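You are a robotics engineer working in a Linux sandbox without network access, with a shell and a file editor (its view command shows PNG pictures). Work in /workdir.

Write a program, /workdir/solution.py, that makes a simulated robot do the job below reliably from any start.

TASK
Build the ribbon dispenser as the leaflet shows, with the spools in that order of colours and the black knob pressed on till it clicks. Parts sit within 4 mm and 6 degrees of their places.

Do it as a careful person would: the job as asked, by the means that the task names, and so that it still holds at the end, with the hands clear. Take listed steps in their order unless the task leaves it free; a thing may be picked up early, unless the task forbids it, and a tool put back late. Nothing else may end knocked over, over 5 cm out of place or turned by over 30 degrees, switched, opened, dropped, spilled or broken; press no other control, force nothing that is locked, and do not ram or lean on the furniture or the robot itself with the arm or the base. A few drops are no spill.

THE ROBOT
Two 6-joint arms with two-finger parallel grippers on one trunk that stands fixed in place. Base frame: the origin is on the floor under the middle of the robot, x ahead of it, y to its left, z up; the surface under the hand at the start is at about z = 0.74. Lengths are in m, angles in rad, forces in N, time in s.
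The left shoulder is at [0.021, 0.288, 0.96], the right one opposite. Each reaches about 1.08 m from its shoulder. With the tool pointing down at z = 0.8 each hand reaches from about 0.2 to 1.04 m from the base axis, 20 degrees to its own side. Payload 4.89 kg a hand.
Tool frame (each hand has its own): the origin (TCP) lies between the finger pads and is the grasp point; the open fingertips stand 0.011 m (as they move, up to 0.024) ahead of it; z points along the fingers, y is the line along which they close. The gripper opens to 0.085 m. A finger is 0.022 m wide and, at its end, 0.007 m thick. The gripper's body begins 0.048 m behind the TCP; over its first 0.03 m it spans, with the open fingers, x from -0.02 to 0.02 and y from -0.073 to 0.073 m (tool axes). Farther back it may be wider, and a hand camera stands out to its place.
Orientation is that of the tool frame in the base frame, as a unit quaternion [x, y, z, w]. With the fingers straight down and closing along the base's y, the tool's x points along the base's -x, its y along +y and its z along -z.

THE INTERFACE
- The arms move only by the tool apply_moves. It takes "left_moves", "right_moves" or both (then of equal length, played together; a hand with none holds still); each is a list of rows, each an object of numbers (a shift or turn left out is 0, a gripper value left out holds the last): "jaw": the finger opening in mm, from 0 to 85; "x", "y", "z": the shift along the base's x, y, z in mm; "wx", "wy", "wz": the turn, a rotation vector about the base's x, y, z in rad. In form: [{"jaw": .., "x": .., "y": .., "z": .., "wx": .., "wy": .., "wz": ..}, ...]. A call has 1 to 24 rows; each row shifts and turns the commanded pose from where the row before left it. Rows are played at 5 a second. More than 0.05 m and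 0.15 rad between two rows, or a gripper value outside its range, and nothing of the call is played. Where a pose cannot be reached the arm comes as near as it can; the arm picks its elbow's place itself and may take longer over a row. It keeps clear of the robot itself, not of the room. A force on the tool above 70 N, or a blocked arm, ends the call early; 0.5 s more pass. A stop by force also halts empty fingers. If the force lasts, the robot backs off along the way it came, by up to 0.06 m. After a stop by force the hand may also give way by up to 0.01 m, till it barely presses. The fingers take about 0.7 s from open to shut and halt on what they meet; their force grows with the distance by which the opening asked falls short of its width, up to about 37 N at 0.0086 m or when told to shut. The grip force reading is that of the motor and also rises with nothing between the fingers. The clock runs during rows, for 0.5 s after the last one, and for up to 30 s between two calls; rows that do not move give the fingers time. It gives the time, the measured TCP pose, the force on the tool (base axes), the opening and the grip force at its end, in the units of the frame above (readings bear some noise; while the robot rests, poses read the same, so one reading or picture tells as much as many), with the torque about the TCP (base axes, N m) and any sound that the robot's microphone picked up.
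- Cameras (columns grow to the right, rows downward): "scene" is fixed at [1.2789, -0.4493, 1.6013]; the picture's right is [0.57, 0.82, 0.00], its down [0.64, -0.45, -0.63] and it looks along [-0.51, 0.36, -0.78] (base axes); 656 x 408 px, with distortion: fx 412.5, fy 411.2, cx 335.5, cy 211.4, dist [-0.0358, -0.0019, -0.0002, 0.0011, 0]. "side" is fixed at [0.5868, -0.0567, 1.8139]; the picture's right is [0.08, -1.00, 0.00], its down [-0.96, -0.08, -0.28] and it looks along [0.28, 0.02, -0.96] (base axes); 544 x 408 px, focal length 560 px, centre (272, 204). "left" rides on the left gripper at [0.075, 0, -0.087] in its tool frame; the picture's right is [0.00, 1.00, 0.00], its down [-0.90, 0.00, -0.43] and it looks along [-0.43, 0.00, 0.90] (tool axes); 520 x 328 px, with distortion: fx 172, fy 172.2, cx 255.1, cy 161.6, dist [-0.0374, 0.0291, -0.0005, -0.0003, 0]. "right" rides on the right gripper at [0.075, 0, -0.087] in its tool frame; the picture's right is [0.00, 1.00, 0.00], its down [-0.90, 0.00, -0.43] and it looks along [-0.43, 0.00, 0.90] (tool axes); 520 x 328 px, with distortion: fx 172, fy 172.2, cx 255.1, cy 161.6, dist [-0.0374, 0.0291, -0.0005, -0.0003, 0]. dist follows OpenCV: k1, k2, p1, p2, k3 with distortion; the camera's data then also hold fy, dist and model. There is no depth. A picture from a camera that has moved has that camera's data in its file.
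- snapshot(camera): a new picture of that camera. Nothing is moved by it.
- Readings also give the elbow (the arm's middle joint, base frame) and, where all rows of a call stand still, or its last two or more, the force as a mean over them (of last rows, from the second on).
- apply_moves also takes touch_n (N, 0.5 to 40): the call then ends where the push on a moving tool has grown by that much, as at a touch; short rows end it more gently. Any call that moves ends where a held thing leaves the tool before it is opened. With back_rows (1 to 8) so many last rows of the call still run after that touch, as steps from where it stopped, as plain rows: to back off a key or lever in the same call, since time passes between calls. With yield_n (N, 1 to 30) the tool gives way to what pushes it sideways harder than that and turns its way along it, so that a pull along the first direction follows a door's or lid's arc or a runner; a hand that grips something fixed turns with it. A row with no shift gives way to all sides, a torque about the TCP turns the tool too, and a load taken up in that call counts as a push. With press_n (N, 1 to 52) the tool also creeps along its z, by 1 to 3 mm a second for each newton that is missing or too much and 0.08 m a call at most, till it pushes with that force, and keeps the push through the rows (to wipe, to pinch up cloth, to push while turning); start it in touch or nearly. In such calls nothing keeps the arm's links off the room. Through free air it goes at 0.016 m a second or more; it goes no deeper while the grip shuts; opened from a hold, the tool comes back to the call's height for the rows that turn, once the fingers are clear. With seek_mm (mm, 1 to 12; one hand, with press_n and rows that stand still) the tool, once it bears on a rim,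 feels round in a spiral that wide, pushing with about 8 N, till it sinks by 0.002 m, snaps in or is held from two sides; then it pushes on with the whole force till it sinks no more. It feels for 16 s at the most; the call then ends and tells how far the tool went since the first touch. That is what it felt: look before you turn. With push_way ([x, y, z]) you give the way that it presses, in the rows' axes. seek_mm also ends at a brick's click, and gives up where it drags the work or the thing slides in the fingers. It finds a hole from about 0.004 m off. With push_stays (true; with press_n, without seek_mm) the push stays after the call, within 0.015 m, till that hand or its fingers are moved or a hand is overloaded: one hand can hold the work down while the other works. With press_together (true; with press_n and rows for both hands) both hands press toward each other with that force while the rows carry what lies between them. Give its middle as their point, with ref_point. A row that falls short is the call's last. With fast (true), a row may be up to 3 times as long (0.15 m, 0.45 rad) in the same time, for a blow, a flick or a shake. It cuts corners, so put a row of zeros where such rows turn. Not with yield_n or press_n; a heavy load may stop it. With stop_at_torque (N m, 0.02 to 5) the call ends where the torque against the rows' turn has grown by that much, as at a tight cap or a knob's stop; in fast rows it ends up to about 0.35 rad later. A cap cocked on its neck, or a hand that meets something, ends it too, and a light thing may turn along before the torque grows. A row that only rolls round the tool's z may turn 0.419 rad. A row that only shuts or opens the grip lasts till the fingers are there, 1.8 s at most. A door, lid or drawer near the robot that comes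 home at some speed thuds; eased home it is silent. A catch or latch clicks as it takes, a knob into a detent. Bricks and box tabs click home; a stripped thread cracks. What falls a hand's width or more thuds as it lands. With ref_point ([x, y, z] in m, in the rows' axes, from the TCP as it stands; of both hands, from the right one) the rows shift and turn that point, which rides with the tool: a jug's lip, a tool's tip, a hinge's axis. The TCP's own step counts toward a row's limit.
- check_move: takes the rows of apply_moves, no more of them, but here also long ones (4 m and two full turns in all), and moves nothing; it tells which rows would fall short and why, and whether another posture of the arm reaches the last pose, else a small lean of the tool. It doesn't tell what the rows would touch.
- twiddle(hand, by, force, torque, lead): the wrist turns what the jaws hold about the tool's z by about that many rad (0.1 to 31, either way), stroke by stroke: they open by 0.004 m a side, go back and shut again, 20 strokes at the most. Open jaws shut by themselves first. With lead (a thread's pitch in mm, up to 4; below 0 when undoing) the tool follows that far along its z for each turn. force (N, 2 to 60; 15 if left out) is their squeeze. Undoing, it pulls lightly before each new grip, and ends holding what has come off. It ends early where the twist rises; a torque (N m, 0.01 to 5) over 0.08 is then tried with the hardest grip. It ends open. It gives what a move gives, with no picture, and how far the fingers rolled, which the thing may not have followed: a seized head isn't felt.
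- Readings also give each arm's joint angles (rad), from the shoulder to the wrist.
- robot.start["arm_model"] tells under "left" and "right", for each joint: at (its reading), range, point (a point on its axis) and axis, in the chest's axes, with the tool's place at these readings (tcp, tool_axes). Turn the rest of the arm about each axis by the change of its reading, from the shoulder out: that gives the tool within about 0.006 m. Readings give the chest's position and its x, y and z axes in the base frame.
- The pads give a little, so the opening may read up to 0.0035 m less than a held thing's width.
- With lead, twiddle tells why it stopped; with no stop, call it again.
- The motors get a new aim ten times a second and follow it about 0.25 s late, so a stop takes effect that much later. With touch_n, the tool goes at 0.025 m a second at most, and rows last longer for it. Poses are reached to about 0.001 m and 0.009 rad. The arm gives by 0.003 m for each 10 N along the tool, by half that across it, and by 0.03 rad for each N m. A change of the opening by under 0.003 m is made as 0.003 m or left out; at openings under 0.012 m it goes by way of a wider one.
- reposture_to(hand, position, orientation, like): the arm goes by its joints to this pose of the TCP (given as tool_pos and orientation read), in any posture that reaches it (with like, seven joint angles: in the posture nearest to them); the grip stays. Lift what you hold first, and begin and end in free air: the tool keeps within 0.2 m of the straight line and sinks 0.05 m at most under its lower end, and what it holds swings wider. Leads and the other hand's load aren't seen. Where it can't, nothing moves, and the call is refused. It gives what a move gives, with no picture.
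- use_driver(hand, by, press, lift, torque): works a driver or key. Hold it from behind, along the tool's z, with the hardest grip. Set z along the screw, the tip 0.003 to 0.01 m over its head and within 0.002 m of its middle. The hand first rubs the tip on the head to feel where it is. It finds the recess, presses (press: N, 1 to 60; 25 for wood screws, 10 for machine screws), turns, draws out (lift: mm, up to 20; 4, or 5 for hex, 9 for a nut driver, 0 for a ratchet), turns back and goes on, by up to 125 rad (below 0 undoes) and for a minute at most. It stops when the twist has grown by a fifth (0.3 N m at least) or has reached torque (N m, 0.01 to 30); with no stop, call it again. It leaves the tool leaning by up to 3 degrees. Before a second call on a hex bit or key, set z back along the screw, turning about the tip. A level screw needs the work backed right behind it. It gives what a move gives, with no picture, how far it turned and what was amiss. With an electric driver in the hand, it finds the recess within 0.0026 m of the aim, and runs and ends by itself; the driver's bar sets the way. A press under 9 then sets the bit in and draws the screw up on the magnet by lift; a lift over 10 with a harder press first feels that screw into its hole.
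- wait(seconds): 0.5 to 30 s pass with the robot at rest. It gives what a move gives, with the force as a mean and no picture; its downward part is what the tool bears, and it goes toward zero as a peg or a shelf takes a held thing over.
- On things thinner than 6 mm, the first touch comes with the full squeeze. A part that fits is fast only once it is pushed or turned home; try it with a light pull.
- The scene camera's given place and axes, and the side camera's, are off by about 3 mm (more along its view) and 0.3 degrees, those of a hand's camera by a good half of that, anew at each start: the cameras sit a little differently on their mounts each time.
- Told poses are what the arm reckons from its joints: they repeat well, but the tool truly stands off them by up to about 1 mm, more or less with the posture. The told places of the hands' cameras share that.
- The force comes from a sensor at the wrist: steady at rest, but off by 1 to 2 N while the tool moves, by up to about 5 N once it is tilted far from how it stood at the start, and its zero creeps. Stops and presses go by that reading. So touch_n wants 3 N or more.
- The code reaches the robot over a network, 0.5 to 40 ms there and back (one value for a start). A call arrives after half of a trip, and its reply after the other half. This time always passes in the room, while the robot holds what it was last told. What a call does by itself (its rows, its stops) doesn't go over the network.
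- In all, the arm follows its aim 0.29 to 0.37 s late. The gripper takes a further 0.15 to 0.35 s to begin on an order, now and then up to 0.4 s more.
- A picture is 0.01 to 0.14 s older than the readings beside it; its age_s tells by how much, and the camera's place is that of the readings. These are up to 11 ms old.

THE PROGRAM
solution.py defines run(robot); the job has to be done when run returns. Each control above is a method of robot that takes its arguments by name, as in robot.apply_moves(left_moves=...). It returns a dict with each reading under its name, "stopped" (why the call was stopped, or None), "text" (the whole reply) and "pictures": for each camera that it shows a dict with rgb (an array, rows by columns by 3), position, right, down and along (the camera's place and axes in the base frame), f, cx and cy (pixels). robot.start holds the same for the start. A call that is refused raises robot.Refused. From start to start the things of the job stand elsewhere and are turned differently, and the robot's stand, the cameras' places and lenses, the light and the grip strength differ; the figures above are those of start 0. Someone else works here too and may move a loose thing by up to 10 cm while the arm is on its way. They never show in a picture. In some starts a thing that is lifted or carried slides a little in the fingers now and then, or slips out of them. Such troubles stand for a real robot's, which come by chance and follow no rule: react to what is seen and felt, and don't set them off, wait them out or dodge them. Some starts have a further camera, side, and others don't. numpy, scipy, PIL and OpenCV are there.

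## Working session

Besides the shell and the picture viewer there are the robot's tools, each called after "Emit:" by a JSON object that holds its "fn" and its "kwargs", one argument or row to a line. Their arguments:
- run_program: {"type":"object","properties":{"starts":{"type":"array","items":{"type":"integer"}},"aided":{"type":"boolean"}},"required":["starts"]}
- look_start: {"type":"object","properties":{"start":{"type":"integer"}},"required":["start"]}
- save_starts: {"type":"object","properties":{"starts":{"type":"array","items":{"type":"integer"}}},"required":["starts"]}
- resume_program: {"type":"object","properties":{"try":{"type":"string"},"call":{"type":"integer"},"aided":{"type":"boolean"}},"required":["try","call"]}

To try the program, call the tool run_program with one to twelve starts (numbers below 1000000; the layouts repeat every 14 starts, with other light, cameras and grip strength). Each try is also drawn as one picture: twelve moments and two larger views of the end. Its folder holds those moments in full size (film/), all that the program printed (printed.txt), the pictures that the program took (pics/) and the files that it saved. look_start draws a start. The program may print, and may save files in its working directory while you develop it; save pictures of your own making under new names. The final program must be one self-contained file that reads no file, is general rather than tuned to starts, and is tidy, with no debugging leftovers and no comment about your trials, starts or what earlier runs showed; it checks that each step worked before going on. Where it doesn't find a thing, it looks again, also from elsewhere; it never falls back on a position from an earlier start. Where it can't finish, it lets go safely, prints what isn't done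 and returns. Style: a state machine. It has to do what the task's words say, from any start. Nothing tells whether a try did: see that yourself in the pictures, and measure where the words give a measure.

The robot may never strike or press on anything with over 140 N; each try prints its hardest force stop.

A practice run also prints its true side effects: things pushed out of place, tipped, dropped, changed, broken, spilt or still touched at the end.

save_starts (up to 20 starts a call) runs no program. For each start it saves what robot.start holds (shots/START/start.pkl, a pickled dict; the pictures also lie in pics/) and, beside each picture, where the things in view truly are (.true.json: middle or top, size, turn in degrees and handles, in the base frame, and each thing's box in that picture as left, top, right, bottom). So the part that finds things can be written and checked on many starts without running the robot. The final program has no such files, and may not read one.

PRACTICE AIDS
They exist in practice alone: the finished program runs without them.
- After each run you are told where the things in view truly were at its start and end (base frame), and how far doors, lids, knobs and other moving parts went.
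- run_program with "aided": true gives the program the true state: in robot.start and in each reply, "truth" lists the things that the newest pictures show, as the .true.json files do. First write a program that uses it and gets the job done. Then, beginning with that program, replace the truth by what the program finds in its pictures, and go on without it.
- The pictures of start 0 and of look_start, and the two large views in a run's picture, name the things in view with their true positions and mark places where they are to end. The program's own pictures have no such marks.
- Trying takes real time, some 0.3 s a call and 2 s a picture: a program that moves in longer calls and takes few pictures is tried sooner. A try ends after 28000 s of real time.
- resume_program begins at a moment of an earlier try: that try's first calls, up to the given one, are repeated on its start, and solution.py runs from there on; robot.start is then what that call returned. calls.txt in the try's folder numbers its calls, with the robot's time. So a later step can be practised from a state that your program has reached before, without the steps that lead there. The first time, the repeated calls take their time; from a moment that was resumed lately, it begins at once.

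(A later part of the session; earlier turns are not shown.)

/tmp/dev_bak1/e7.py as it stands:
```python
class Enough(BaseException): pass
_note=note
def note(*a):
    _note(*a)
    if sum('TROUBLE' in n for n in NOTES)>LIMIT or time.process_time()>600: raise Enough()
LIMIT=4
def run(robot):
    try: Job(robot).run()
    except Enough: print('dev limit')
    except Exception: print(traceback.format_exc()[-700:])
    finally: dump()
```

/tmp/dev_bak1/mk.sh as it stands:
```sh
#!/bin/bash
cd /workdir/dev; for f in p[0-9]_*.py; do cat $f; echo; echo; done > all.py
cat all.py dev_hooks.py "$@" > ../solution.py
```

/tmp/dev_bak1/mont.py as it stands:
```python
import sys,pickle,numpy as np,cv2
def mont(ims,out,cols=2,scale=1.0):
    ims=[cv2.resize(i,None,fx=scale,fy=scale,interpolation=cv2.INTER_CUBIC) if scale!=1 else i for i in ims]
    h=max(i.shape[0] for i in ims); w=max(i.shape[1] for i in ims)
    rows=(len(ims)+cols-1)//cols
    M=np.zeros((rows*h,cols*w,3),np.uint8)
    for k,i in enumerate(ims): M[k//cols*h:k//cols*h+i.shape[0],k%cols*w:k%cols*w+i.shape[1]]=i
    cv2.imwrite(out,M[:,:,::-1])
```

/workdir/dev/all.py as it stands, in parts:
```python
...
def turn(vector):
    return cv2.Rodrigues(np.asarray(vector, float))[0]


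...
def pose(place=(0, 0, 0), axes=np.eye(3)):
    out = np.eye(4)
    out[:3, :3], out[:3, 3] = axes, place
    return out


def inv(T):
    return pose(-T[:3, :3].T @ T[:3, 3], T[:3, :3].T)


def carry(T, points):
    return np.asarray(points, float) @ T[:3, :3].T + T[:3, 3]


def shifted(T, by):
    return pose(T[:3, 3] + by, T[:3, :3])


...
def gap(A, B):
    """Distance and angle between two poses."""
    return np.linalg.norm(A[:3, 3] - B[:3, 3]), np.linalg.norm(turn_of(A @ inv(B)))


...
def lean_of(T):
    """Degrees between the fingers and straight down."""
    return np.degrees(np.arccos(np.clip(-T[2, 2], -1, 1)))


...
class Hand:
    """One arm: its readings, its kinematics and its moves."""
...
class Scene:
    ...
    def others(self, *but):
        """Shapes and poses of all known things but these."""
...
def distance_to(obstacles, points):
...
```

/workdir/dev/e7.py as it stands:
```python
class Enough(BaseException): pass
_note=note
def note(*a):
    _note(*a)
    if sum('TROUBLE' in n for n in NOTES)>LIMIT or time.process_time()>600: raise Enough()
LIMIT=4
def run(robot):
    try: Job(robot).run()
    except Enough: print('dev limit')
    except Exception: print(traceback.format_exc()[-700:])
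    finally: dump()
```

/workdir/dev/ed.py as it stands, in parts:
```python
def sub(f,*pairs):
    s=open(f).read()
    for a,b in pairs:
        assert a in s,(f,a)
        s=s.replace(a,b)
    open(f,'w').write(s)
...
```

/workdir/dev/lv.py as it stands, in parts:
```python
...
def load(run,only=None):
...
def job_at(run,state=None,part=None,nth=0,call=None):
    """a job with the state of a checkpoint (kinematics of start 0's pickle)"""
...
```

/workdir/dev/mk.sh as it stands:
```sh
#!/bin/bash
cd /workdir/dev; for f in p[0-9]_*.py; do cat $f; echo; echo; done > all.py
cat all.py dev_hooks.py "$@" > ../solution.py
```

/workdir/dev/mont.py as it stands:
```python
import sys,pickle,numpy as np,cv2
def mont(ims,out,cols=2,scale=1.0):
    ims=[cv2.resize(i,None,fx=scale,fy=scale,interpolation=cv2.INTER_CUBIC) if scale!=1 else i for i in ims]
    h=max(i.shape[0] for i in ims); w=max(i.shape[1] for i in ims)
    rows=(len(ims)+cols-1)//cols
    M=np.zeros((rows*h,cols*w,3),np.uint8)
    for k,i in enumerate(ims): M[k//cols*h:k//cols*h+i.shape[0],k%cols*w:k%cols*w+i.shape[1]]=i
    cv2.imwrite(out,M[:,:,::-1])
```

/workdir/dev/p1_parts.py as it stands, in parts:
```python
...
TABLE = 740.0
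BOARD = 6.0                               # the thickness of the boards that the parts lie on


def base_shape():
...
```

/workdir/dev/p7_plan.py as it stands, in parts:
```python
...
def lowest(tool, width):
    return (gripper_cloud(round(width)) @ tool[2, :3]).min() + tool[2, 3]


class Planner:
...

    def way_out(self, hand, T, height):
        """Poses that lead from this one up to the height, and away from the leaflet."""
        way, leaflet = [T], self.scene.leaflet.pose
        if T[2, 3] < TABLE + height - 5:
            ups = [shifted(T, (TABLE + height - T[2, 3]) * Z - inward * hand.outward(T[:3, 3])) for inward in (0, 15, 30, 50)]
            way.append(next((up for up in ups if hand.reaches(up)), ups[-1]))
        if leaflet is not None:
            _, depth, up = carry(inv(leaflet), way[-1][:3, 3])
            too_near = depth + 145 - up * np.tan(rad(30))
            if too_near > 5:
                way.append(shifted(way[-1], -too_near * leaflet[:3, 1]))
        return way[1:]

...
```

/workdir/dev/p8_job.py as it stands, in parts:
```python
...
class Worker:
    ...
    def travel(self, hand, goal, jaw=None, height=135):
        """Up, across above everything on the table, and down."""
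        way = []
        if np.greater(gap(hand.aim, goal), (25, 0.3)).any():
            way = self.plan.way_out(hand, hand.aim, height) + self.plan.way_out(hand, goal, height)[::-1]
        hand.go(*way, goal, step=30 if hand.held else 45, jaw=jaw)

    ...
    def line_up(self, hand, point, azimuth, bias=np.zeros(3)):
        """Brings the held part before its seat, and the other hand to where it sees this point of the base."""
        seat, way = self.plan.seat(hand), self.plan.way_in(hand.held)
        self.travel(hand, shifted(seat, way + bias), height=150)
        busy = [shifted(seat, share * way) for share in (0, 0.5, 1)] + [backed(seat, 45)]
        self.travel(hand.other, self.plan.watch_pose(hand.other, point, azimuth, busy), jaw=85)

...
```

```bash
cd /workdir/dev; cat ed.py; cat > /tmp/ed1.py <<'E'
from ed import *
sub('p7_plan.py',
('''    def way_out(self, hand, T, height):
        """Poses that lead from this one up to the height, and away from the leaflet."""
        way, leaflet = [T], self.scene.leaflet.pose
''','''    def way_out(self, hand, T, height):
        """Poses that lead from this one up to the height, and away from the leaflet. A part goes no higher than it must."""
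        way, leaflet = [T], self.scene.leaflet.pose
        if hand.held:
            height = OVER_ALL + T[2, 3] - min(lowest(T, hand.width), hand.held.shape.lowest(T @ hand.grip))
'''))
sub('p1_parts.py',
('''BOARD = 6.0                               # the thickness of the boards that the parts lie on
''','''BOARD = 6.0                               # the thickness of the boards that the parts lie on
OVER_ALL = 88.0                           # the height above the table that clears the kit, built or not
'''))
sub('p8_job.py',("self.travel(hand, shifted(seat, way + bias), height=150)","self.travel(hand, shifted(seat, way + bias))"))
E
./py /tmp/ed1.py 2>&1 || PYTHONPATH=. ./py /tmp/ed1.py; grep -n "OVER_ALL" p*.py; grep -n -A12 "sits badly" ../runs/016_start28/notes.txt | cut -c1-170 | head -20;  grep -n -B14 "sits badly" ../runs/016_start28/notes.txt | cut -c1-170
```

```text
def sub(f,*pairs):
    s=open(f).read()
    for a,b in pairs:
        assert a in s,(f,a)
        s=s.replace(a,b)
    open(f,'w').write(s)
def cut(f,a,b,new):
    s=open(f).read(); i=s.index(a); j=s.index(b,i) if b else len(s); open(f,'w').write(s[:i]+new+s[j:])
Traceback (most recent call last):
  File "/tmp/ed1.py", line 1, in <module>
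    from ed import *
ModuleNotFoundError: No module named 'ed'
p1_parts.py:14:OVER_ALL = 88.0                           # the height above the table that clears the kit, built or not
p7_plan.py:69:            height = OVER_ALL + T[2, 3] - min(lowest(T, hand.width), hand.held.shape.lowest(T @ hand.grip))
339:693/148 TROUBLE the spool 5 sits badly in the hand
340-693/148 == RECOVER spool 5 #436
341-717/149 == SURVEY spool 5 #444
342-733/151 confirm base s0.63 w0.47 t0.8 n3074 at [766.2 -67.  758.5] v147 d [-0.5 -0.3 -0.7] [ 0.3  0.2 -0.2]
343-733/151 confirm spool 5 s0.80 w0.73 t0.9 n588 at [880.5 -64.6 766.1] v147 d [0.6 1.  0.3] [ 1.5 -3.7  0.1]
344-733/151 confirm spindle s0.81 w0.46 t1.0 n839 at [ 834.4 -312.8  759. ] v147 d [ 0.1 -0.   0.3] [ 0.2 -0.   0.1]
345-733/151 confirm guide bar s0.61 w0.40 t1.0 n432 at [ 779.4 -312.3  761.3] v147 d [ 0.7 -0.4 -0.6] [-0.5 -3.3  0.4]
346-733/152 == AUDIT spool 5 #459
347-744/154 confirm base s0.64 w0.58 t0.9 n4006 at [766.6 -67.  758.4] v150 d [ 0.4 -0.1 -0.1] [-0.  -0.2 -0. ]
348-744/154 confirm left cheek s0.89 w0.74 t1.0 n378 at [767.    3.7 758.2] v150 d [0.4 0.3 0.2] [ 0.3 -0.8  0.4]
349-744/154 confirm right cheek s0.80 w0.76 t1.0 n433 at [ 768.  -137.1  758.7] v150 d [-0.   0.3 -0. ] [ 0.8 -0.6 -0.2]
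350-744/154 confirm spool 1 s0.54 w0.38 t0.9 n430 at [783.5 -14.2 783.9] v150 d [ 0.2  0.2 -0.5] [ 0.2 -0.  -0.5]
351-744/154 confirm spool 2 s0.59 w0.54 t0.8 n434 at [784.  -39.2 783. ] v150 d [ 0.4  1.3 -1.5] [ 2.  -0.1  0.9]
325-657/138 closed spool 5 51.3 [ 0.3 -0.2  0. ] [-1.   0.3  0.1] lean 1
326-658/138 == HAND_OVER spool 5 #417
327-666/140 held spool 5 s0.72 w0.67 t0.8 n437 at [777.6  83.1 833.6] v136 d [ 1.2  0.2 -0.9] [ 0.8 -0.7  0.9]
328-668/140    settle [-0.2  0.  -0.5]
329-672/140 closed spool 5 51.3 [-0.3 -4.   0.4] [-0.1 -0.3  0.3] lean 36
330-675/140 == FIT spool 5 #426
331-685/141 base s0.67 w0.61 n1243 at [766.6 -66.7 759.3] v137 d [ 0.3 -0.   0.6] [-0.5 -0.   0.2]
332-685/143 base s0.66 w0.55 n1487 at [768.4 -65.8 757.9] v138 d [ 1.8  1.  -1.4] [-0.1 -0.2 -0.6]
333-685/144 held spool 5 s0.81 w0.69 t0.7 n373 at [ 784.7 -116.1  846.6] v138 d [-0.2  1.7  1.6] [ 0.9  0.  -0.9]
334-690/144    settle [-0.7  0.1  0.5]
335-690/144    settle [-0.4  0.4 -0.1]
336-693/144 base s0.68 w0.63 n955 at [766.8 -66.6 759.2] v139 d [ 0.1  0.1 -0.1] [-0.  -0.   0.1]
337-693/147 base s0.65 w0.57 n1401 at [768.3 -65.9 758.2] v140 d [ 1.5  0.7 -1. ] [-0.  -0.2 -0.7]
338-693/148 held spool 5 s0.74 w0.71 t1.0 n175 at [ 785.3 -116.9  800.8] v140 d [ 0.3  0.4 -0.5] [ 0.9  0.1 -0.4]
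339:693/148 TROUBLE the spool 5 sits badly in the hand
```

```bash
cd /workdir/runs; cat 013*/notes.txt 014*/notes.txt 015*/notes.txt 016*/notes.txt | grep TROUBLE | grep -v "slipped\|left the tool" | cut -d' ' -f3- | cut -c1-70 | sort | uniq -c | sort -rn | head -40; cd ../dev; ./mk.sh e7.py
```

```text
     17 no way to take the right cheek
     10 the spool 4 is not where it was
     10 the guide bar is not where it was
     10 no way to take the left cheek
      8 the spool 3 is not where it was
      8 the spool 1 is not where it was
      8 the fingers met something on their way round the spindle
      7 the base is not where it was
      6 the left cheek is not where it was
      4 the right cheek is not where it was
      4 the base is not where it was left
      4 the base is not to be seen
      4 no way to take the knob
      3 the fingers did not close on the knob
      3 no way to take the spindle
      2 the spool 5 sits badly in the hand
      2 left hand: out of reach
      1 the spool 2 sits badly in the hand
      1 the spindle does not go into its place
      1 the right hand met something beside the dispenser
      1 the knob is not where it was
      1 the knob does not go into its place
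      1 the fingers did not close on the spindle
      1 the fingers did not close on the guide bar
      1 no way to take the guide bar
```

Emit:
{"fn": "run_program", "kwargs": {
  "starts": [29,30,31,32,33,34,35,36,37,38,39,40],
  "aided": true
}}

```text
start 29: the program ran to its end; ended at 655 s after 408 calls; force stops 0; side effects: none; picture: runs/017_start29/film.png
truly, at the start (base frame, m): dispenser base middle [0.85, -0.004, 0.755], turned -123.0 degrees; purple satin spool middle [0.759, 0.358, 0.757], turned -90.0 degrees; teal satin spool middle [0.788, 0.177, 0.755], turned -164.0 degrees; yellow satin spool middle [0.88, 0.397, 0.757], turned -86.0 degrees; pink satin spool middle [0.758, 0.274, 0.757], turned -90.0 degrees; red satin spool middle [0.889, 0.254, 0.756], turned 125.0 degrees; beech cheek middle [0.849, -0.172, 0.777], turned -88.0 degrees; beech cheek middle [0.85, -0.232, 0.777], turned -88.0 degrees; spindle middle [0.77, -0.255, 0.76], turned 2.0 degrees; brass guide bar middle [0.716, -0.256, 0.76], turned -178.0 degrees; end knob middle [0.981, -0.303, 0.75], turned -173.0 degrees; frame board middle [0.801, -0.259, 0.749], turned -88.0 degrees; spool board middle [0.801, 0.315, 0.743], turned -90.0 degrees
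truly, at the end (base frame, m): dispenser base middle [0.767, 0.012, 0.755], turned -90.0 degrees; purple satin spool middle [0.783, 0.064, 0.786], turned 0.0 degrees; teal satin spool middle [0.783, 0.038, 0.786], turned 0.0 degrees; yellow satin spool middle [0.783, 0.012, 0.785], turned -1.0 degrees; pink satin spool middle [0.842, 0.319, 0.757], turned -87.0 degrees; red satin spool middle [0.889, 0.254, 0.756], turned 125.0 degrees; beech cheek middle [0.768, 0.082, 0.777], turned -90.0 degrees; beech cheek middle [0.767, -0.059, 0.777], turned -91.0 degrees; spindle middle [0.77, -0.254, 0.76], turned 2.0 degrees; brass guide bar middle [0.716, -0.255, 0.76], turned -178.0 degrees; end knob middle [0.981, -0.303, 0.75], turned -173.0 degrees; spool board middle [0.801, 0.315, 0.743], turned -90.0 degrees; yellow t-shirt middle [1.154, 0.423, 0.762], its own corners (two of the hem, then the upper outer ends) [[1.103, 0.4, 0.743], [1.158, 0.429, 0.742], [1.186, 0.361, 0.741], [1.11, 0.538, 0.741]], the middle of its top edge [1.199, 0.458, 0.742], 22% lying open
407/94 TROUBLE left hand: the spool 3 has slipped out
532/111 TROUBLE the spool 4 is not where it was
572/121 TROUBLE the spool 4 is not where it was
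617/138 TROUBLE the spool 4 is not where it was
655/148 TROUBLE the spool 4 is not where it was
dev limit

start 30: the program ran to its end; ended at 1001 s after 618 calls; force stops 0; side effects: none; picture: runs/017_start30/film.png
truly, at the start (base frame, m): dispenser base middle [0.803, -0.048, 0.755], turned -87.0 degrees; purple satin spool middle [0.775, 0.291, 0.757], turned -80.0 degrees; teal satin spool middle [0.787, 0.099, 0.754], turned -75.0 degrees; yellow satin spool middle [0.788, 0.364, 0.757], turned 16.0 degrees; pink satin spool middle [0.87, 0.104, 0.751], turned 121.0 degrees; red satin spool middle [0.918, 0.257, 0.755], turned 153.0 degrees; beech cheek middle [0.857, -0.232, 0.777], turned -90.0 degrees; beech cheek middle [0.857, -0.292, 0.777], turned -90.0 degrees; spindle middle [0.776, -0.312, 0.76], turned 0.0 degrees; brass guide bar middle [0.722, -0.312, 0.76], turned -180.0 degrees; end knob middle [0.661, -0.294, 0.75], turned 62.0 degrees; frame board middle [0.807, -0.317, 0.749], turned -90.0 degrees; spool board middle [0.824, 0.257, 0.743], turned -80.0 degrees
truly, at the end (base frame, m): dispenser base middle [0.804, -0.051, 0.755], turned -87.0 degrees; purple satin spool middle [0.818, 0.002, 0.785], turned 3.0 degrees; teal satin spool middle [0.82, -0.024, 0.786], turned 3.0 degrees; yellow satin spool middle [0.821, -0.05, 0.785], turned -177.0 degrees; pink satin spool middle [0.821, -0.075, 0.786], turned -177.0 degrees; red satin spool middle [0.824, -0.102, 0.786], turned 3.0 degrees; beech cheek middle [0.801, 0.019, 0.777], turned -87.0 degrees; beech cheek middle [0.808, -0.121, 0.777], turned -87.0 degrees; spindle middle [0.82, -0.051, 0.785], turned 3.0 degrees; brass guide bar middle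 [0.774, -0.052, 0.778], turned 3.0 degrees; end knob middle [0.816, 0.037, 0.785], turned -177.0 degrees
806/206 TROUBLE the knob is not where it was
The ribbon dispenser is built.

start 31: the program ran to its end; ended at 1203 s after 735 calls; force stops 0; side effects: none; picture: runs/017_start31/film.png
truly, at the start (base frame, m): dispenser base middle [0.837, -0.081, 0.755], turned 156.0 degrees; purple satin spool middle [0.76, 0.245, 0.757], turned -90.0 degrees; teal satin spool middle [0.822, 0.061, 0.755], turned 13.0 degrees; yellow satin spool middle [0.844, 0.287, 0.757], turned -90.0 degrees; pink satin spool middle [0.711, 0.101, 0.756], turned 125.0 degrees; red satin spool middle [0.844, 0.203, 0.757], turned -90.0 degrees; beech cheek middle [0.823, -0.288, 0.777], turned -80.0 degrees; beech cheek middle [0.834, -0.347, 0.777], turned -80.0 degrees; spindle middle [0.757, -0.381, 0.76], turned 10.0 degrees; brass guide bar middle [0.704, -0.39, 0.76], turned -170.0 degrees; end knob middle [0.984, -0.451, 0.75], turned -69.0 degrees; spool board middle [0.802, 0.203, 0.743], turned -90.0 degrees
truly, at the end (base frame, m): dispenser base middle [0.765, -0.091, 0.755], turned -91.0 degrees; purple satin spool middle [0.783, -0.039, 0.785], turned -1.0 degrees; teal satin spool middle [0.784, -0.065, 0.785], turned 179.0 degrees; yellow satin spool middle [0.783, -0.091, 0.785], turned -1.0 degrees; pink satin spool middle [0.783, -0.117, 0.785], turned -1.0 degrees; red satin spool middle [0.783, -0.143, 0.785], turned 179.0 degrees; beech cheek middle [0.768, -0.021, 0.777], turned -91.0 degrees; beech cheek middle [0.766, -0.161, 0.777], turned -91.0 degrees; spindle middle [0.783, -0.092, 0.785], turned -1.0 degrees; brass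 guide bar middle [0.737, -0.091, 0.778], turned -1.0 degrees; end knob middle [0.784, -0.004, 0.785], turned 179.0 degrees
315/86 TROUBLE left hand: the spool 2 has slipped out
380/95 TROUBLE left hand: the spool 2 has slipped out
814/156 TROUBLE right hand: the knob has slipped out
1016/241 TROUBLE left hand: the knob has slipped out
The ribbon dispenser is built.

start 32: the program ran to its end; ended at 833 s after 532 calls; force stops 0; side effects: none; picture: runs/017_start32/film.png
truly, at the start (base frame, m): dispenser base middle [0.824, -0.044, 0.755], turned 18.0 degrees; purple satin spool middle [0.773, 0.291, 0.757], turned -93.0 degrees; teal satin spool middle [0.845, 0.148, 0.757], turned 97.0 degrees; yellow satin spool middle [0.828, 0.36, 0.757], turned 15.0 degrees; pink satin spool middle [0.723, 0.177, 0.757], turned -179.0 degrees; red satin spool middle [0.919, 0.265, 0.754], turned -60.0 degrees; beech cheek middle [0.844, -0.237, 0.777], turned -100.0 degrees; beech cheek middle [0.834, -0.296, 0.777], turned -100.0 degrees; spindle middle [0.751, -0.302, 0.76], turned -10.0 degrees; brass guide bar middle [0.697, -0.292, 0.76], turned 170.0 degrees; end knob middle [0.866, -0.352, 0.756], turned -134.0 degrees; frame board middle [0.78, -0.312, 0.749], turned -100.0 degrees; spool board middle [0.812, 0.247, 0.743], turned -93.0 degrees
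truly, at the end (base frame, m): dispenser base middle [0.767, -0.032, 0.755], turned -90.0 degrees; purple satin spool middle [0.783, 0.021, 0.786], turned 0.0 degrees; teal satin spool middle [0.784, -0.005, 0.786], turned -180.0 degrees; yellow satin spool middle [0.785, -0.032, 0.786], turned -180.0 degrees; pink satin spool middle [0.784, -0.057, 0.786], turned 0.0 degrees; red satin spool middle [0.784, -0.084, 0.786], turned -180.0 degrees; beech cheek middle [0.768, -0.101, 0.777], turned -90.0 degrees; beech cheek middle [0.767, 0.038, 0.777], turned -90.0 degrees; spindle middle [0.784, -0.032, 0.785], turned 0.0 degrees; brass guide bar middle [0.738, -0.032, 0.778], turned 0.0 degrees; end knob middle [0.783, 0.056, 0.785], turned 0.0 degrees
The ribbon dispenser is built.

start 33: the program ran to its end; ended at 947 s after 566 calls; force stops 0; side effects: none; picture: runs/017_start33/film.png
truly, at the start (base frame, m): dispenser base middle [0.838, 0.03, 0.755], turned -107.0 degrees; purple satin spool middle [0.804, 0.399, 0.757], turned -67.0 degrees; teal satin spool middle [0.894, 0.219, 0.757], turned -90.0 degrees; yellow satin spool middle [0.901, 0.379, 0.757], turned 8.0 degrees; pink satin spool middle [0.777, 0.187, 0.757], turned 3.0 degrees; red satin spool middle [0.983, 0.296, 0.751], turned -11.0 degrees; beech cheek middle [0.884, -0.177, 0.777], turned -91.0 degrees; beech cheek middle [0.883, -0.237, 0.777], turned -91.0 degrees; spindle middle [0.802, -0.255, 0.76], turned -1.0 degrees; brass guide bar middle [0.748, -0.254, 0.76], turned 179.0 degrees; end knob middle [1.025, -0.294, 0.75], turned -156.0 degrees; spool board middle [0.852, 0.303, 0.743], turned -90.0 degrees; frame board middle [0.833, -0.261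, 0.749], turned -91.0 degrees
truly, at the end (base frame, m): dispenser base middle [0.765, -0.006, 0.755], turned -89.0 degrees; purple satin spool middle [0.783, 0.047, 0.786], turned 1.0 degrees; teal satin spool middle [0.781, 0.021, 0.785], turned 1.0 degrees; yellow satin spool middle [0.783, -0.005, 0.785], turned -179.0 degrees; pink satin spool middle [0.782, -0.031, 0.785], turned 0.0 degrees; red satin spool middle [0.783, -0.058, 0.785], turned 1.0 degrees; beech cheek middle [0.765, 0.064, 0.777], turned -89.0 degrees; beech cheek middle [0.767, -0.076, 0.777], turned -89.0 degrees; spindle middle [0.782, -0.006, 0.785], turned 1.0 degrees; brass guide bar middle [0.736, -0.007, 0.778], turned 1.0 degrees; end knob middle [0.781, 0.082, 0.785], turned 1.0 degrees
560/120 TROUBLE right hand: the spool 5 has slipped out
The ribbon dispenser is built.

start 34: the program ran to its end; ended at 899 s after 567 calls; force stops 0; side effects: none; picture: runs/017_start34/film.png
truly, at the start (base frame, m): dispenser base middle [0.887, -0.028, 0.755], turned -30.0 degrees; purple satin spool middle [0.815, 0.358, 0.757], turned -118.0 degrees; teal satin spool middle [0.896, 0.151, 0.754], turned -92.0 degrees; yellow satin spool middle [0.899, 0.379, 0.757], turned -87.0 degrees; pink satin spool middle [0.8, 0.145, 0.754], turned 27.0 degrees; red satin spool middle [0.952, 0.299, 0.755], turned 167.0 degrees; beech cheek middle [0.913, -0.189, 0.777], turned -87.0 degrees; beech cheek middle [0.916, -0.249, 0.777], turned -87.0 degrees; spindle middle [0.836, -0.273, 0.76], turned 3.0 degrees; brass guide bar middle [0.782, -0.275, 0.76], turned -177.0 degrees; end knob middle [0.72, -0.26, 0.75], turned 65.0 degrees; frame board middle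 [0.867, -0.276, 0.749], turned -87.0 degrees
truly, at the end (base frame, m): dispenser base middle [0.766, -0.02, 0.755], turned -90.0 degrees; purple satin spool middle [0.781, 0.032, 0.786], turned 0.0 degrees; teal satin spool middle [0.782, 0.006, 0.786], turned 0.0 degrees; yellow satin spool middle [0.784, -0.02, 0.786], turned -180.0 degrees; pink satin spool middle [0.782, -0.046, 0.786], turned -180.0 degrees; red satin spool middle [0.784, -0.072, 0.786], turned 0.0 degrees; beech cheek middle [0.766, 0.05, 0.777], turned -90.0 degrees; beech cheek middle [0.767, -0.09, 0.777], turned -90.0 degrees; spindle middle [0.783, -0.02, 0.785], turned 0.0 degrees; brass guide bar middle [0.737, -0.02, 0.778], turned 1.0 degrees; end knob middle [0.782, 0.067, 0.785], turned -180.0 degrees
543/136 TROUBLE left hand: the spool 5 has slipped out
The ribbon dispenser is built.

start 35: the program ran to its end; ended at 937 s after 570 calls; force stops 0; side effects: none; picture: runs/017_start35/film.png
truly, at the start (base frame, m): dispenser base middle [0.86, -0.017, 0.755], turned -180.0 degrees; purple satin spool middle [0.798, 0.339, 0.757], turned -127.0 degrees; teal satin spool middle [0.911, 0.21, 0.757], turned 75.0 degrees; yellow satin spool middle [0.877, 0.367, 0.757], turned -102.0 degrees; pink satin spool middle [0.78, 0.225, 0.757], turned -163.0 degrees; red satin spool middle [0.985, 0.272, 0.751], turned 178.0 degrees; beech cheek middle [0.907, -0.182, 0.777], turned -90.0 degrees; beech cheek middle [0.907, -0.242, 0.777], turned -90.0 degrees; spindle middle [0.826, -0.262, 0.76], turned 0.0 degrees; brass guide bar middle [0.772, -0.262, 0.76], turned -180.0 degrees; end knob middle [0.977, -0.322, 0.753], turned -160.0 degrees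; frame board middle [0.857, -0.267, 0.749], turned -90.0 degrees
truly, at the end (base frame, m): dispenser base middle [0.765, -0.006, 0.755], turned -90.0 degrees; purple satin spool middle [0.782, 0.046, 0.786], turned 0.0 degrees; teal satin spool middle [0.781, 0.02, 0.786], turned 0.0 degrees; yellow satin spool middle [0.782, -0.006, 0.785], turned 0.0 degrees; pink satin spool middle [0.781, -0.032, 0.785], turned 179.0 degrees; red satin spool middle [0.781, -0.058, 0.785], turned 0.0 degrees; beech cheek middle [0.766, 0.063, 0.777], turned -90.0 degrees; beech cheek middle [0.765, -0.076, 0.777], turned -90.0 degrees; spindle middle [0.781, -0.007, 0.785], turned 0.0 degrees; brass guide bar middle [0.735, -0.006, 0.778], turned 0.0 degrees; end knob middle [0.781, 0.081, 0.785], turned 0.0 degrees
699/153 TROUBLE the knob is not where it was
The ribbon dispenser is built.

start 36: the program ran to its end; ended at 907 s after 563 calls; force stops 0; side effects: none; picture: runs/017_start36/film.png
truly, at the start (base frame, m): dispenser base middle [0.79, 0.012, 0.755], turned -41.0 degrees; purple satin spool middle [0.76, 0.345, 0.757], turned -90.0 degrees; teal satin spool middle [0.85, 0.168, 0.755], turned -139.0 degrees; yellow satin spool middle [0.775, 0.417, 0.757], turned 10.0 degrees; pink satin spool middle [0.759, 0.237, 0.757], turned -157.0 degrees; red satin spool middle [0.873, 0.282, 0.757], turned -86.0 degrees; beech cheek middle [0.85, -0.178, 0.777], turned -91.0 degrees; beech cheek middle [0.849, -0.238, 0.777], turned -91.0 degrees; spindle middle [0.768, -0.257, 0.76], turned -1.0 degrees; brass guide bar middle [0.714, -0.256, 0.76], turned 179.0 degrees; end knob middle [0.893, -0.358, 0.756], turned 138.0 degrees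; spool board middle [0.802, 0.303, 0.743], turned -90.0 degrees; frame board middle [0.799, -0.262, 0.749], turned -91.0 degrees
truly, at the end (base frame, m): dispenser base middle [0.767, -0.002, 0.755], turned -90.0 degrees; purple satin spool middle [0.783, 0.05, 0.785], turned 0.0 degrees; teal satin spool middle [0.783, 0.024, 0.786], turned 0.0 degrees; yellow satin spool middle [0.785, -0.002, 0.785], turned 179.0 degrees; pink satin spool middle [0.783, -0.028, 0.786], turned 180.0 degrees; red satin spool middle [0.783, -0.054, 0.786], turned 180.0 degrees; beech cheek middle [0.769, 0.068, 0.777], turned -91.0 degrees; beech cheek middle [0.767, -0.072, 0.777], turned -91.0 degrees; spindle middle [0.784, -0.003, 0.785], turned 0.0 degrees; brass guide bar middle [0.738, -0.002, 0.778], turned 0.0 degrees; end knob middle [0.785, 0.085, 0.785], turned 0.0 degrees
The ribbon dispenser is built.

start 37: the program ran to its end; ended at 985 s after 611 calls; force stops 0; side effects: none; picture: runs/017_start37/film.png
truly, at the start (base frame, m): dispenser base middle [0.905, -0.067, 0.755], turned -25.0 degrees; purple satin spool middle [0.825, 0.303, 0.757], turned 30.0 degrees; teal satin spool middle [0.818, 0.207, 0.757], turned 45.0 degrees; yellow satin spool middle [0.93, 0.368, 0.757], turned 149.0 degrees; pink satin spool middle [0.768, 0.08, 0.751], turned -169.0 degrees; red satin spool middle [0.954, 0.267, 0.754], turned -176.0 degrees; beech cheek middle [0.904, -0.234, 0.777], turned -94.0 degrees; beech cheek middle [0.899, -0.294, 0.777], turned -94.0 degrees; spindle middle [0.817, -0.308, 0.76], turned -4.0 degrees; brass guide bar middle [0.763, -0.304, 0.76], turned 176.0 degrees; end knob middle [1.042, -0.305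, 0.75], turned -82.0 degrees; frame board middle [0.848, -0.315, 0.749], turned -94.0 degrees
truly, at the end (base frame, m): dispenser base middle [0.767, -0.062, 0.755], turned -91.0 degrees; purple satin spool middle [0.784, -0.011, 0.786], turned -1.0 degrees; teal satin spool middle [0.784, -0.037, 0.786], turned -1.0 degrees; yellow satin spool middle [0.784, -0.062, 0.785], turned -1.0 degrees; pink satin spool middle [0.783, -0.088, 0.786], turned 179.0 degrees; red satin spool middle [0.783, -0.115, 0.786], turned 179.0 degrees; beech cheek middle [0.769, 0.007, 0.777], turned -91.0 degrees; beech cheek middle [0.767, -0.133, 0.777], turned -91.0 degrees; spindle middle [0.784, -0.063, 0.785], turned -1.0 degrees; brass guide bar middle [0.738, -0.062, 0.778], turned 0.0 degrees; end knob middle [0.785, 0.025, 0.785], turned -1.0 degrees
358/101 TROUBLE left hand: the spool 2 has slipped out
606/133 TROUBLE the spool 5 is not where it was
The ribbon dispenser is built.

start 38: the program ran to its end; ended at 909 s after 587 calls; force stops 0; side effects: none; picture: runs/017_start38/film.png
truly, at the start (base frame, m): dispenser base middle [0.861, -0.093, 0.755], turned -124.0 degrees; purple satin spool middle [0.82, 0.303, 0.757], turned 175.0 degrees; teal satin spool middle [0.895, 0.066, 0.756], turned 8.0 degrees; yellow satin spool middle [0.898, 0.279, 0.757], turned -90.0 degrees; pink satin spool middle [0.766, 0.086, 0.756], turned -81.0 degrees; red satin spool middle [0.903, 0.179, 0.757], turned 24.0 degrees; beech cheek middle [0.907, -0.282, 0.777], turned -90.0 degrees; beech cheek middle [0.907, -0.342, 0.777], turned -90.0 degrees; spindle middle [0.826, -0.362, 0.76], turned 0.0 degrees; brass guide bar middle [0.772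, -0.362, 0.76], turned -180.0 degrees; end knob middle [0.933, -0.411, 0.756], turned -51.0 degrees; frame board middle [0.857, -0.367, 0.749], turned -90.0 degrees
truly, at the end (base frame, m): dispenser base middle [0.767, -0.082, 0.755], turned -90.0 degrees; purple satin spool middle [0.785, -0.03, 0.786], turned -180.0 degrees; teal satin spool middle [0.783, -0.056, 0.786], turned 0.0 degrees; yellow satin spool middle [0.783, -0.082, 0.785], turned 0.0 degrees; pink satin spool middle [0.785, -0.108, 0.785], turned -180.0 degrees; red satin spool middle [0.785, -0.134, 0.785], turned -180.0 degrees; beech cheek middle [0.768, -0.152, 0.777], turned -90.0 degrees; beech cheek middle [0.768, -0.012, 0.777], turned -90.0 degrees; spindle middle [0.784, -0.083, 0.785], turned 0.0 degrees; brass guide bar middle [0.738, -0.082, 0.778], turned 0.0 degrees; end knob middle [0.784, 0.005, 0.785], turned 0.0 degrees
380/109 TROUBLE the spool 3 is not where it was
The ribbon dispenser is built.

start 39: the program ran to its end; ended at 801 s after 543 calls; force stops 0; side effects: none; picture: runs/017_start39/film.png
truly, at the start (base frame, m): dispenser base middle [0.859, -0.024, 0.755], turned 40.0 degrees; purple satin spool middle [0.831, 0.299, 0.757], turned -92.0 degrees; teal satin spool middle [0.911, 0.171, 0.757], turned -92.0 degrees; yellow satin spool middle [0.917, 0.338, 0.757], turned -92.0 degrees; pink satin spool middle [0.829, 0.215, 0.757], turned -92.0 degrees; red satin spool middle [0.945, 0.258, 0.757], turned 37.0 degrees; beech cheek middle [0.907, -0.232, 0.777], turned -90.0 degrees; beech cheek middle [0.907, -0.292, 0.777], turned -90.0 degrees; spindle middle [0.826, -0.312, 0.76], turned 0.0 degrees; brass guide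 bar middle [0.772, -0.312, 0.76], turned -180.0 degrees; end knob middle [0.709, -0.275, 0.75], turned -95.0 degrees; spool board middle [0.872, 0.256, 0.743], turned -92.0 degrees; frame board middle [0.857, -0.317, 0.749], turned -90.0 degrees
truly, at the end (base frame, m): dispenser base middle [0.765, -0.032, 0.755], turned -90.0 degrees; purple satin spool middle [0.782, 0.02, 0.785], turned 0.0 degrees; teal satin spool middle [0.782, -0.006, 0.786], turned 0.0 degrees; yellow satin spool middle [0.782, -0.032, 0.785], turned 0.0 degrees; pink satin spool middle [0.782, -0.058, 0.786], turned 0.0 degrees; red satin spool middle [0.781, -0.084, 0.785], turned -180.0 degrees; beech cheek middle [0.766, 0.038, 0.777], turned -90.0 degrees; beech cheek middle [0.766, -0.102, 0.777], turned -90.0 degrees; spindle middle [0.782, -0.032, 0.785], turned 0.0 degrees; brass guide bar middle [0.736, -0.032, 0.778], turned 0.0 degrees; end knob middle [0.782, 0.055, 0.785], turned 0.0 degrees
The ribbon dispenser is built.

start 40: the program ran to its end; ended at 960 s after 600 calls; force stops 0; side effects: none; picture: runs/017_start40/film.png
truly, at the start (base frame, m): dispenser base middle [0.837, -0.008, 0.755], turned -75.0 degrees; purple satin spool middle [0.752, 0.353, 0.757], turned -92.0 degrees; teal satin spool middle [0.785, 0.18, 0.756], turned 50.0 degrees; yellow satin spool middle [0.854, 0.409, 0.757], turned -85.0 degrees; pink satin spool middle [0.749, 0.269, 0.757], turned -92.0 degrees; red satin spool middle [0.887, 0.307, 0.755], turned -169.0 degrees; beech cheek middle [0.857, -0.182, 0.777], turned -90.0 degrees; beech cheek middle [0.857, -0.242, 0.777], turned -90.0 degrees; spindle middle [0.776, -0.262, 0.76], turned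 0.0 degrees; brass guide bar middle [0.722, -0.262, 0.76], turned -180.0 degrees; end knob middle [0.833, -0.326, 0.756], turned 68.0 degrees; frame board middle [0.807, -0.267, 0.749], turned -90.0 degrees; spool board middle [0.792, 0.31, 0.743], turned -92.0 degrees
truly, at the end (base frame, m): dispenser base middle [0.767, 0.01, 0.755], turned -90.0 degrees; purple satin spool middle [0.783, 0.062, 0.786], turned 0.0 degrees; teal satin spool middle [0.784, 0.036, 0.785], turned -180.0 degrees; yellow satin spool middle [0.785, 0.01, 0.785], turned 0.0 degrees; pink satin spool middle [0.785, -0.016, 0.785], turned 0.0 degrees; red satin spool middle [0.785, -0.042, 0.785], turned 0.0 degrees; beech cheek middle [0.768, 0.08, 0.777], turned -90.0 degrees; beech cheek middle [0.769, -0.06, 0.777], turned -90.0 degrees; spindle middle [0.785, 0.01, 0.785], turned 0.0 degrees; brass guide bar middle [0.738, 0.009, 0.778], turned 1.0 degrees; end knob middle [0.784, 0.097, 0.785], turned -180.0 degrees
523/157 TROUBLE the spool 5 is not where it was
The ribbon dispenser is built.
```

```bash
cd /workdir/runs; sed -n '/slipped/,$p' 017_start29/notes.txt | grep -v settle | grep -E "spool 4|TROUBLE|==|found" | cut -c1-170 | tail -42; cat /workdir/dev/lv.py
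```

```text
407/94 TROUBLE left hand: the spool 3 has slipped out
407/94 == RECOVER spool 3 #259
414/94 == SURVEY spool 3 #261
432/96 confirm spool 4 s0.91 w0.82 t0.7 n861 at [758.3 273.5 757.1] v84 d [ 0.4 -0.8  0.4] [-0.6  0.5  0. ]
432/100   found spool 3 s0.64 w0.41 t1.0 n1017 at [818.  125.1 763.2] v88
432/101 == AUDIT spool 3 #276
445/102 == NEXT spool 3 #282
445/102 == INSPECT spool 3 #282
458/102 == TAKE spool 3 #289
473/104 == HAND_OVER spool 3 #298
491/105 == FIT spool 3 #308
514/108 == CHECK spool 3 #325
514/110 == NEXT spool 3 #327
514/110 == INSPECT spool 4 #327
526/110 confirm spool 4 s0.92 w0.88 t0.9 n985 at [758.  273.7 756.6] v107 d [-0.3  0.2 -0.5] [-0.  -0.6  0.1]
526/110 == TAKE spool 4 #334
530/111 spool 4 s0.95 w0.94 n337 at [757.8 273.7 757. ] v108 d [-0.1  0.1  0.4] [0.3 0.9 0. ]
532/111 spool 4 s0.48 w0.22 n339 at [757.7 273.8 757.4] v109 d [-0.1  0.   0.3] [0.1 0.1 0. ]
532/111 TROUBLE the spool 4 is not where it was
532/111 == RECOVER spool 4 #338
536/111 == SURVEY spool 4 #340
554/113 confirm spool 4 s0.00 w0.00 t0.0 n0 at [760.4 275.1 757.3] v112 d [2.6 1.4 0.2] [-0.2  0.2  0. ]
554/119 == NEXT spool 4 #355
554/119 == INSPECT spool 4 #355
572/119 confirm spool 4 s0.00 w0.00 t0.0 n0 at [758.  274.5 756.7] v119 d [0.1 0.8 0.1] [-0.  -0.2  0. ]
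572/121 TROUBLE the spool 4 is not where it was
572/121 == RECOVER spool 4 #362
577/121 == SURVEY spool 4 #363
593/123 confirm spool 4 s0.08 w0.01 t0.1 n75 at [749.1 273.4 747.7] v122 d [-8.8 -0.3 -8.9] [-1.7 16.4 -0.1]
593/135 == NEXT spool 4 #378
593/135 == INSPECT spool 4 #378
617/135 confirm spool 4 s0.00 w0.00 t0.0 n0 at [759.  274.2 756.7] v129 d [1.1 0.5 0. ] [-0.1  0.3 -0. ]
617/138 TROUBLE the spool 4 is not where it was
617/138 == RECOVER spool 4 #385
623/138 == SURVEY spool 4 #386
639/140 confirm spool 4 s0.00 w0.00 t0.0 n2 at [760.7 275.4 757.4] v132 d [2.7 1.7 0.8] [ 0.  -0.4  0. ]
639/144 == NEXT spool 4 #401
639/144 == INSPECT spool 4 #401
655/144 confirm spool 4 s0.00 w0.00 t0.0 n0 at [760.7 274.8 757.7] v139 d [2.7 1.1 1.1] [ 0.5 -0.9  0. ]
655/148 TROUBLE the spool 4 is not where it was
"""load a run's log as views of the current code"""
import pickle,sys
sys.path.insert(0,"/workdir/dev")
exec(open('/workdir/dev/all.py').read())
from mont import mont
np.set_printoptions(precision=1,suppress=True,linewidth=200)
def load(run,only=None):
    L=pickle.load(open('/workdir/runs/%s/log.pkl'%run,'rb')); V=[]
    for k,l in enumerate(L):
        if only is not None and k not in only: V.append(None); continue
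        if 'rgb' not in l['pic']: l['pic']['rgb']=np.memmap('/workdir/runs/%s/rgb.bin'%run,np.uint8,'r').reshape(-1,328,520,3)[k]
        r=l['read']; bl=[]
        for h in('left','right'):
            T=pose(np.array(r[h+'_tool_pos'])*1e3,Rotation.from_quat(r[h+'_orientation']).as_matrix())
            bl.append((gripper_shape(round(r[h+'_grip_width']*1e3),h!=l['cam']),T))
            if h==l['cam']: tool=T
        v=View(l['pic'],l.get('mount'),bl); v.tool=tool; v.log=l; V.append(v)
    return V
def draw(v,items,size=(420,320),pad=14,gain=1.5,dots=True):
    pts=[v.pixels(carry(T,v.visible_edges(s,T)[0])) for s,T in items]; a=np.vstack(pts)
    if not len(a): return cv2.resize(v.rgb,size)
    x0,y0=np.maximum(a.min(0)-pad,0).astype(int); x1,y1=(a.max(0)+pad).astype(int)
    im=(255*np.clip(v.rgb[y0:y1,x0:x1]/255.,0,1)**(1/gain)).astype(np.uint8)
    zoom=min(size[0]/im.shape[1],size[1]/im.shape[0])
    im=cv2.resize(im,None,fx=zoom,fy=zoom,interpolation=cv2.INTER_CUBIC)
    if dots:
      for p in a: cv2.circle(im,tuple(np.round(((p-[x0,y0]+.5)*zoom-.5)*16).astype(int)),12,(0,255,255),-1,cv2.LINE_AA,4)
    return im
SH=dict(knob=knob_shape(),bar=bar_shape(),spindle=spindle_shape(),cheek=cheek_shape(),spool=spool_shape(),base=base_shape())
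def fits(v):
    return [(s,T) for n,T,cam in v.log.get('fits',[]) for k,s in SH.items() if k in n]
def truth_of(V):
    tr={}
    for v in filter(None,V):
        for t in v.log.get('truth') or []: tr.setdefault(t['name']+(str(round(t['centre'][1]*50)) if 'cheek' in t['name'] else ''),t)
    return tr
def true_pose(t):
    c=np.array(t['centre'])*1e3; n=t['name']; R=turn(Z*rad(t.get('yaw',0)))
    if n=='dispenser base': return 'base',pose((c[0],c[1],760),R)
    if 'satin' in n: return 'spool',pose(c)
    if 'cheek' in n: return 'cheek',pose(c-17*Z,R)
    if n=='spindle': return 'spindle',pose(c,frame_zy(-R[:,1],Z))
    if 'guide' in n: return 'bar',pose(c,frame_zy(R[:,1],Z))
    if 'knob' in n: return 'knob',pose(c)
    return n,pose(c,R)
VERBOSE=[0]
def note(*a):
    if VERBOSE[0]: print(*[('s%.2f w%.2f t%.1f n%d %s'%(x.share,x.weakest,getattr(x,'tint',-1),x.count,x.pose[:3,3]) if isinstance(x,Fit) else '' if isinstance(x,(View,np.ndarray)) else x) for x in a])
class Fake:
    class Refused(Exception): pass
def job_at(run,state=None,part=None,nth=0,call=None):
    """a job with the state of a checkpoint (kinematics of start 0's pickle)"""
    import glob
    n=int(run.split('start')[1])%14; r=Fake(); r.start=pickle.load(open('/workdir/shots/%d/start.pkl'%n,'rb')); job=Job(r); s=job.scene
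    c=[c for c in pickle.load(open('/workdir/runs/%s/ckpt.pkl'%run,'rb')) if state in(None,c['state']) and part in(None,c['part']) and call in(None,c['call'])][nth]
    s.free=None if c['free'] is None else c['free'].astype(np.float32); s.clicked=c['clicked']; job.part=s.things[c['part']]
    for t,d in zip(s.things,c['things']): t.__dict__.update(d)
    for h,d in zip(job.hands,c['hands']): h.__dict__.update(d); h.held=None if d['held'] is None else s.things[d['held']]
    return job
```

```bash
cd /workdir/runs; for d in 017*; do grep -H -B6 "TROUBLE.*slipped" $d/notes.txt | grep -E "slipped|left the tool|==|closed" | cut -c1-150 | sed 's/notes.txt//;s/017_start//'; done
```

```text
29/-399/94 closed spool 3 51.6 [0.6 0.1 0.5] [ 0.6  0.2 -0.1] lean 0
29/-400/94 == HAND_OVER spool 3 #257
29/-406/94    ! ['stopped in row 3 (left hand): the held thing left the tool; the commanded pose is now the measured one']
29/:407/94 TROUBLE left hand: the spool 3 has slipped out
31/-312/86 closed spool 2 51.5 [-0.4 -0.2 -0.8] [-0.2 -0.2  0.3] lean 4
31/-313/86 == HAND_OVER spool 2 #204
31/-313/86    ! ['stopped in row 7 (left hand): the held thing left the tool; the commanded pose is now the measured one']
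31/:315/86 TROUBLE left hand: the spool 2 has slipped out
31/-377/95 closed spool 2 51.8 [-0.5  0.  -0.1] [0.2 0.8 0.4] lean 4
31/-378/95 == HAND_OVER spool 2 #243
31/-378/95    ! ['stopped in row 6 (left hand): the held thing left the tool; the commanded pose is now the measured one']
31/:380/95 TROUBLE left hand: the spool 2 has slipped out
31/-808/155 closed knob 24.3 [-0.1  0.7  0.4] [ 0.4  0.8 -0.2] lean 11
31/-809/155 == LAY_DOWN knob #529
31/-809/156    ! ['stopped in row 20 (right hand): the held thing left the tool; the commanded pose is now the measured one']
31/:814/156 TROUBLE right hand: the knob has slipped out
31/-1012/241 closed knob 25.0 [-0.9  0.5  0.3] [ 0.3 -0.5  0.3] lean 15
31/-1013/241 == FIT knob #613
31/-1013/241    ! ['stopped in row 11 (left hand): the held thing left the tool; the commanded pose is now the measured one']
31/:1016/241 TROUBLE left hand: the knob has slipped out
33/-556/119 closed spool 5 51.6 [ 0.2 -0.5 -0.6] [-0.2 -0.4  0.4] lean 36
33/-558/119 == FIT spool 5 #348
33/-558/120    ! ['stopped in row 5 (right hand): the held thing left the tool; the commanded pose is now the measured one']
33/:560/120 TROUBLE right hand: the spool 5 has slipped out
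34/-540/136 closed spool 5 51.5 [-0.3 -0.2  0.1] [0.2 0.5 0.2] lean 2
34/-541/136 == HAND_OVER spool 5 #351
34/-541/136    ! ['stopped in row 6 (left hand): the held thing left the tool; the commanded pose is now the measured one']
34/:543/136 TROUBLE left hand: the spool 5 has slipped out
37/-356/101 closed spool 2 51.5 [ 0.4  0.8 -0.2] [-1.   0.3  0.1] lean 1
37/-357/101 == HAND_OVER spool 2 #210
37/-357/101    ! ['stopped in row 2 (left hand): the held thing left the tool; the commanded pose is now the measured one']
37/:358/101 TROUBLE left hand: the spool 2 has slipped out
```

```bash
cd /workdir/runs; sed -n '203,207p;243,245p;529,531p;613,615p' 017_start31/calls.txt | cut -c1-260; ls 017_start31 017_start31/film | head -40; grep -n -i "slid\|slip" 017_start31/*.txt | cut -c1-200 | head
```

```text
203 311.9 s apply_moves
204 313.2 s apply_moves
205 315.4 s apply_moves
206 318.8 s apply_moves
207 322.0 s apply_moves
243 377.9 s apply_moves
244 379.9 s apply_moves
245 381.1 s apply_moves
529 808.8 s apply_moves
530 814.3 s apply_moves
531 815.6 s apply_moves
613 1013.2 s apply_moves
614 1016.0 s apply_moves
615 1017.3 s apply_moves
017_start31:
calls.txt
ckpt.pkl
film
film.png
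log.pkl
notes.txt
pics
printed.txt
rgb.bin
solution.py

017_start31/film:
00_0s.png
01_56s.png
02_80s.png
03_146s.png
04_212s.png
05_295s.png
06_369s.png
07_509s.png
08_705s.png
09_967s.png
10_1077s.png
11_1203s.png
017_start31/notes.txt:9:18/19 choose slide right
017_start31/notes.txt:153:315/86 TROUBLE left hand: the spool 2 has slipped out
017_start31/notes.txt:182:380/95 TROUBLE left hand: the spool 2 has slipped out
017_start31/notes.txt:413:814/156 TROUBLE right hand: the knob has slipped out
017_start31/notes.txt:459:1016/241 TROUBLE left hand: the knob has slipped out
017_start31/printed.txt:1:315/86 TROUBLE left hand: the spool 2 has slipped out
017_start31/printed.txt:2:380/95 TROUBLE left hand: the spool 2 has slipped out
017_start31/printed.txt:3:814/156 TROUBLE right hand: the knob has slipped out
017_start31/printed.txt:4:1016/241 TROUBLE left hand: the knob has slipped out
```

```bash
cd /workdir/dev; cat > t21.py <<'E'
from lv import *
class Stop(Exception): pass
def trace(run,call,nrow):
    job=job_at(run,call=call,nth=-1); s=job.scene
    h=[h for h in job.hands if h.held][0]; part=h.held
    rd=dict(job.rig.reading); job.rig.reading=rd
    def put(h,T,w=None):
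        rd[h.name+'_tool_pos']=T[:3,3]/1e3; rd[h.name+'_orientation']=Rotation.from_matrix(T[:3,:3]).as_quat()
        if w: rd[h.name+'_grip_width']=w/1e3
    for g in job.hands: put(g,g.aim)
    put(h,h.aim,{'spool':51.5,'knob':24.5}[part.kind])
    k=[0]
    def play(self,rows,**o):
        for r in rows:
            k[0]+=1
            self.aim=pose(self.aim[:3,3]+[r.get(c,0) for c in 'xyz'],turn([r.get(c,0) for c in('wx','wy','wz')])@self.aim[:3,:3]); put(self,self.aim)
            if self is h and k[0]<=nrow+1:
                T=h.aim@h.grip; pts=carry(T,np.vstack([c for _,c in part.shape.solids]))
                print('  ',k[0],T[:3,3],'low %.0f clear %.0f lean %.0f'%(pts[:,2].min()-740,distance_to(s.others(part),pts),lean_of(h.aim)))
        if k[0]>nrow: raise Stop
    Hand.play=play
    ck=[c for c in pickle.load(open('/workdir/runs/%s/ckpt.pkl'%run,'rb')) if c['call']==call][-1]
    print(run,call,ck['state'],part.name,(h.aim@h.grip)[:3,3])
    job.hand=h
    g=min(((g,t) for g in part.grasps for t in g.tools),key=lambda p: gap(p[1],inv(h.grip))[0]+50*gap(p[1],inv(h.grip))[1]); job.taken=g
    try: getattr(job,ck['state'].lower())()
    except Stop: pass
for a in (('017_start31',204,7),('017_start31',613,11),('017_start33',348,5),('017_start34',351,6),('017_start37',210,2)): trace(*a)
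E
./py t21.py 2>&1 | tail -50
```

```text
017_start31 204 HAND_OVER spool 2 [821.   60.1 772.6]
   1 [821.   60.1 795.9] low 41 clear 29 lean 4
   2 [821.   60.1 819.2] low 65 clear 44 lean 4
   3 [821.   60.1 842.5] low 88 clear 99 lean 4
   4 [817.3  60.3 843.3] low 90 clear 99 lean 8
   5 [813.6  60.3 844.2] low 91 clear 99 lean 12
   6 [810.   60.4 845.1] low 91 clear 99 lean 16
   7 [806.4  60.4 846.2] low 90 clear 99 lean 20
   8 [802.9  60.3 847.3] low 89 clear 99 lean 24
017_start31 613 FIT knob [877.  -85.3 770.7]
   1 [877.  -85.3 794. ] low 41 clear 41 lean 15
   2 [877.  -85.3 817.3] low 65 clear 48 lean 15
   3 [877.  -85.3 840.6] low 88 clear 63 lean 15
   4 [871.3 -77.9 840.6] low 88 clear 61 lean 14
   5 [865.4 -70.6 840.7] low 88 clear 58 lean 13
   6 [859.5 -63.4 840.8] low 88 clear 58 lean 12
   7 [853.5 -56.1 840.8] low 88 clear 58 lean 11
   8 [847.4 -48.8 840.8] low 88 clear 58 lean 10
   9 [841.2 -41.5 840.8] low 88 clear 58 lean 9
   10 [835.  -34.1 840.8] low 88 clear 36 lean 8
   11 [828.7 -26.8 840.7] low 88 clear 32 lean 7
   12 [822.4 -19.4 840.7] low 88 clear 28 lean 6
017_start33 348 FIT spool 5 [770.4 151.7 836.4]
   1 [770.4 151.7 855.7] low 88 clear 99 lean 36
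   2 [771.3 142.1 855.5] low 88 clear 99 lean 34
   3 [772.1 132.4 855.3] low 87 clear 65 lean 33
   4 [772.9 122.7 855.1] low 87 clear 31 lean 31
   5 [773.7 113.  854.9] low 87 clear 25 lean 29
   6 [774.4 103.3 854.7] low 87 clear 20 lean 28
017_start34 351 HAND_OVER spool 5 [953.  297.9 773. ]
   1 [953.  297.9 796.4] low 41 clear 57 lean 2
   2 [953.  297.9 819.8] low 65 clear 67 lean 2
   3 [953.  297.9 843.3] low 88 clear 79 lean 2
   4 [937.  296.7 843.2] low 88 clear 93 lean 2
   5 [916.6 275.7 844.6] low 88 clear 99 lean 6
   6 [896.2 254.7 846.2] low 88 clear 99 lean 13
   7 [875.8 233.7 848. ] low 88 clear 99 lean 20
017_start37 210 HAND_OVER spool 2 [814.7 206.7 775.8]
   1 [814.7 206.7 797. ] low 46 clear 99 lean 1
   2 [814.7 206.7 818.2] low 67 clear 99 lean 1
   3 [814.7 206.7 839.4] low 88 clear 99 lean 1
```

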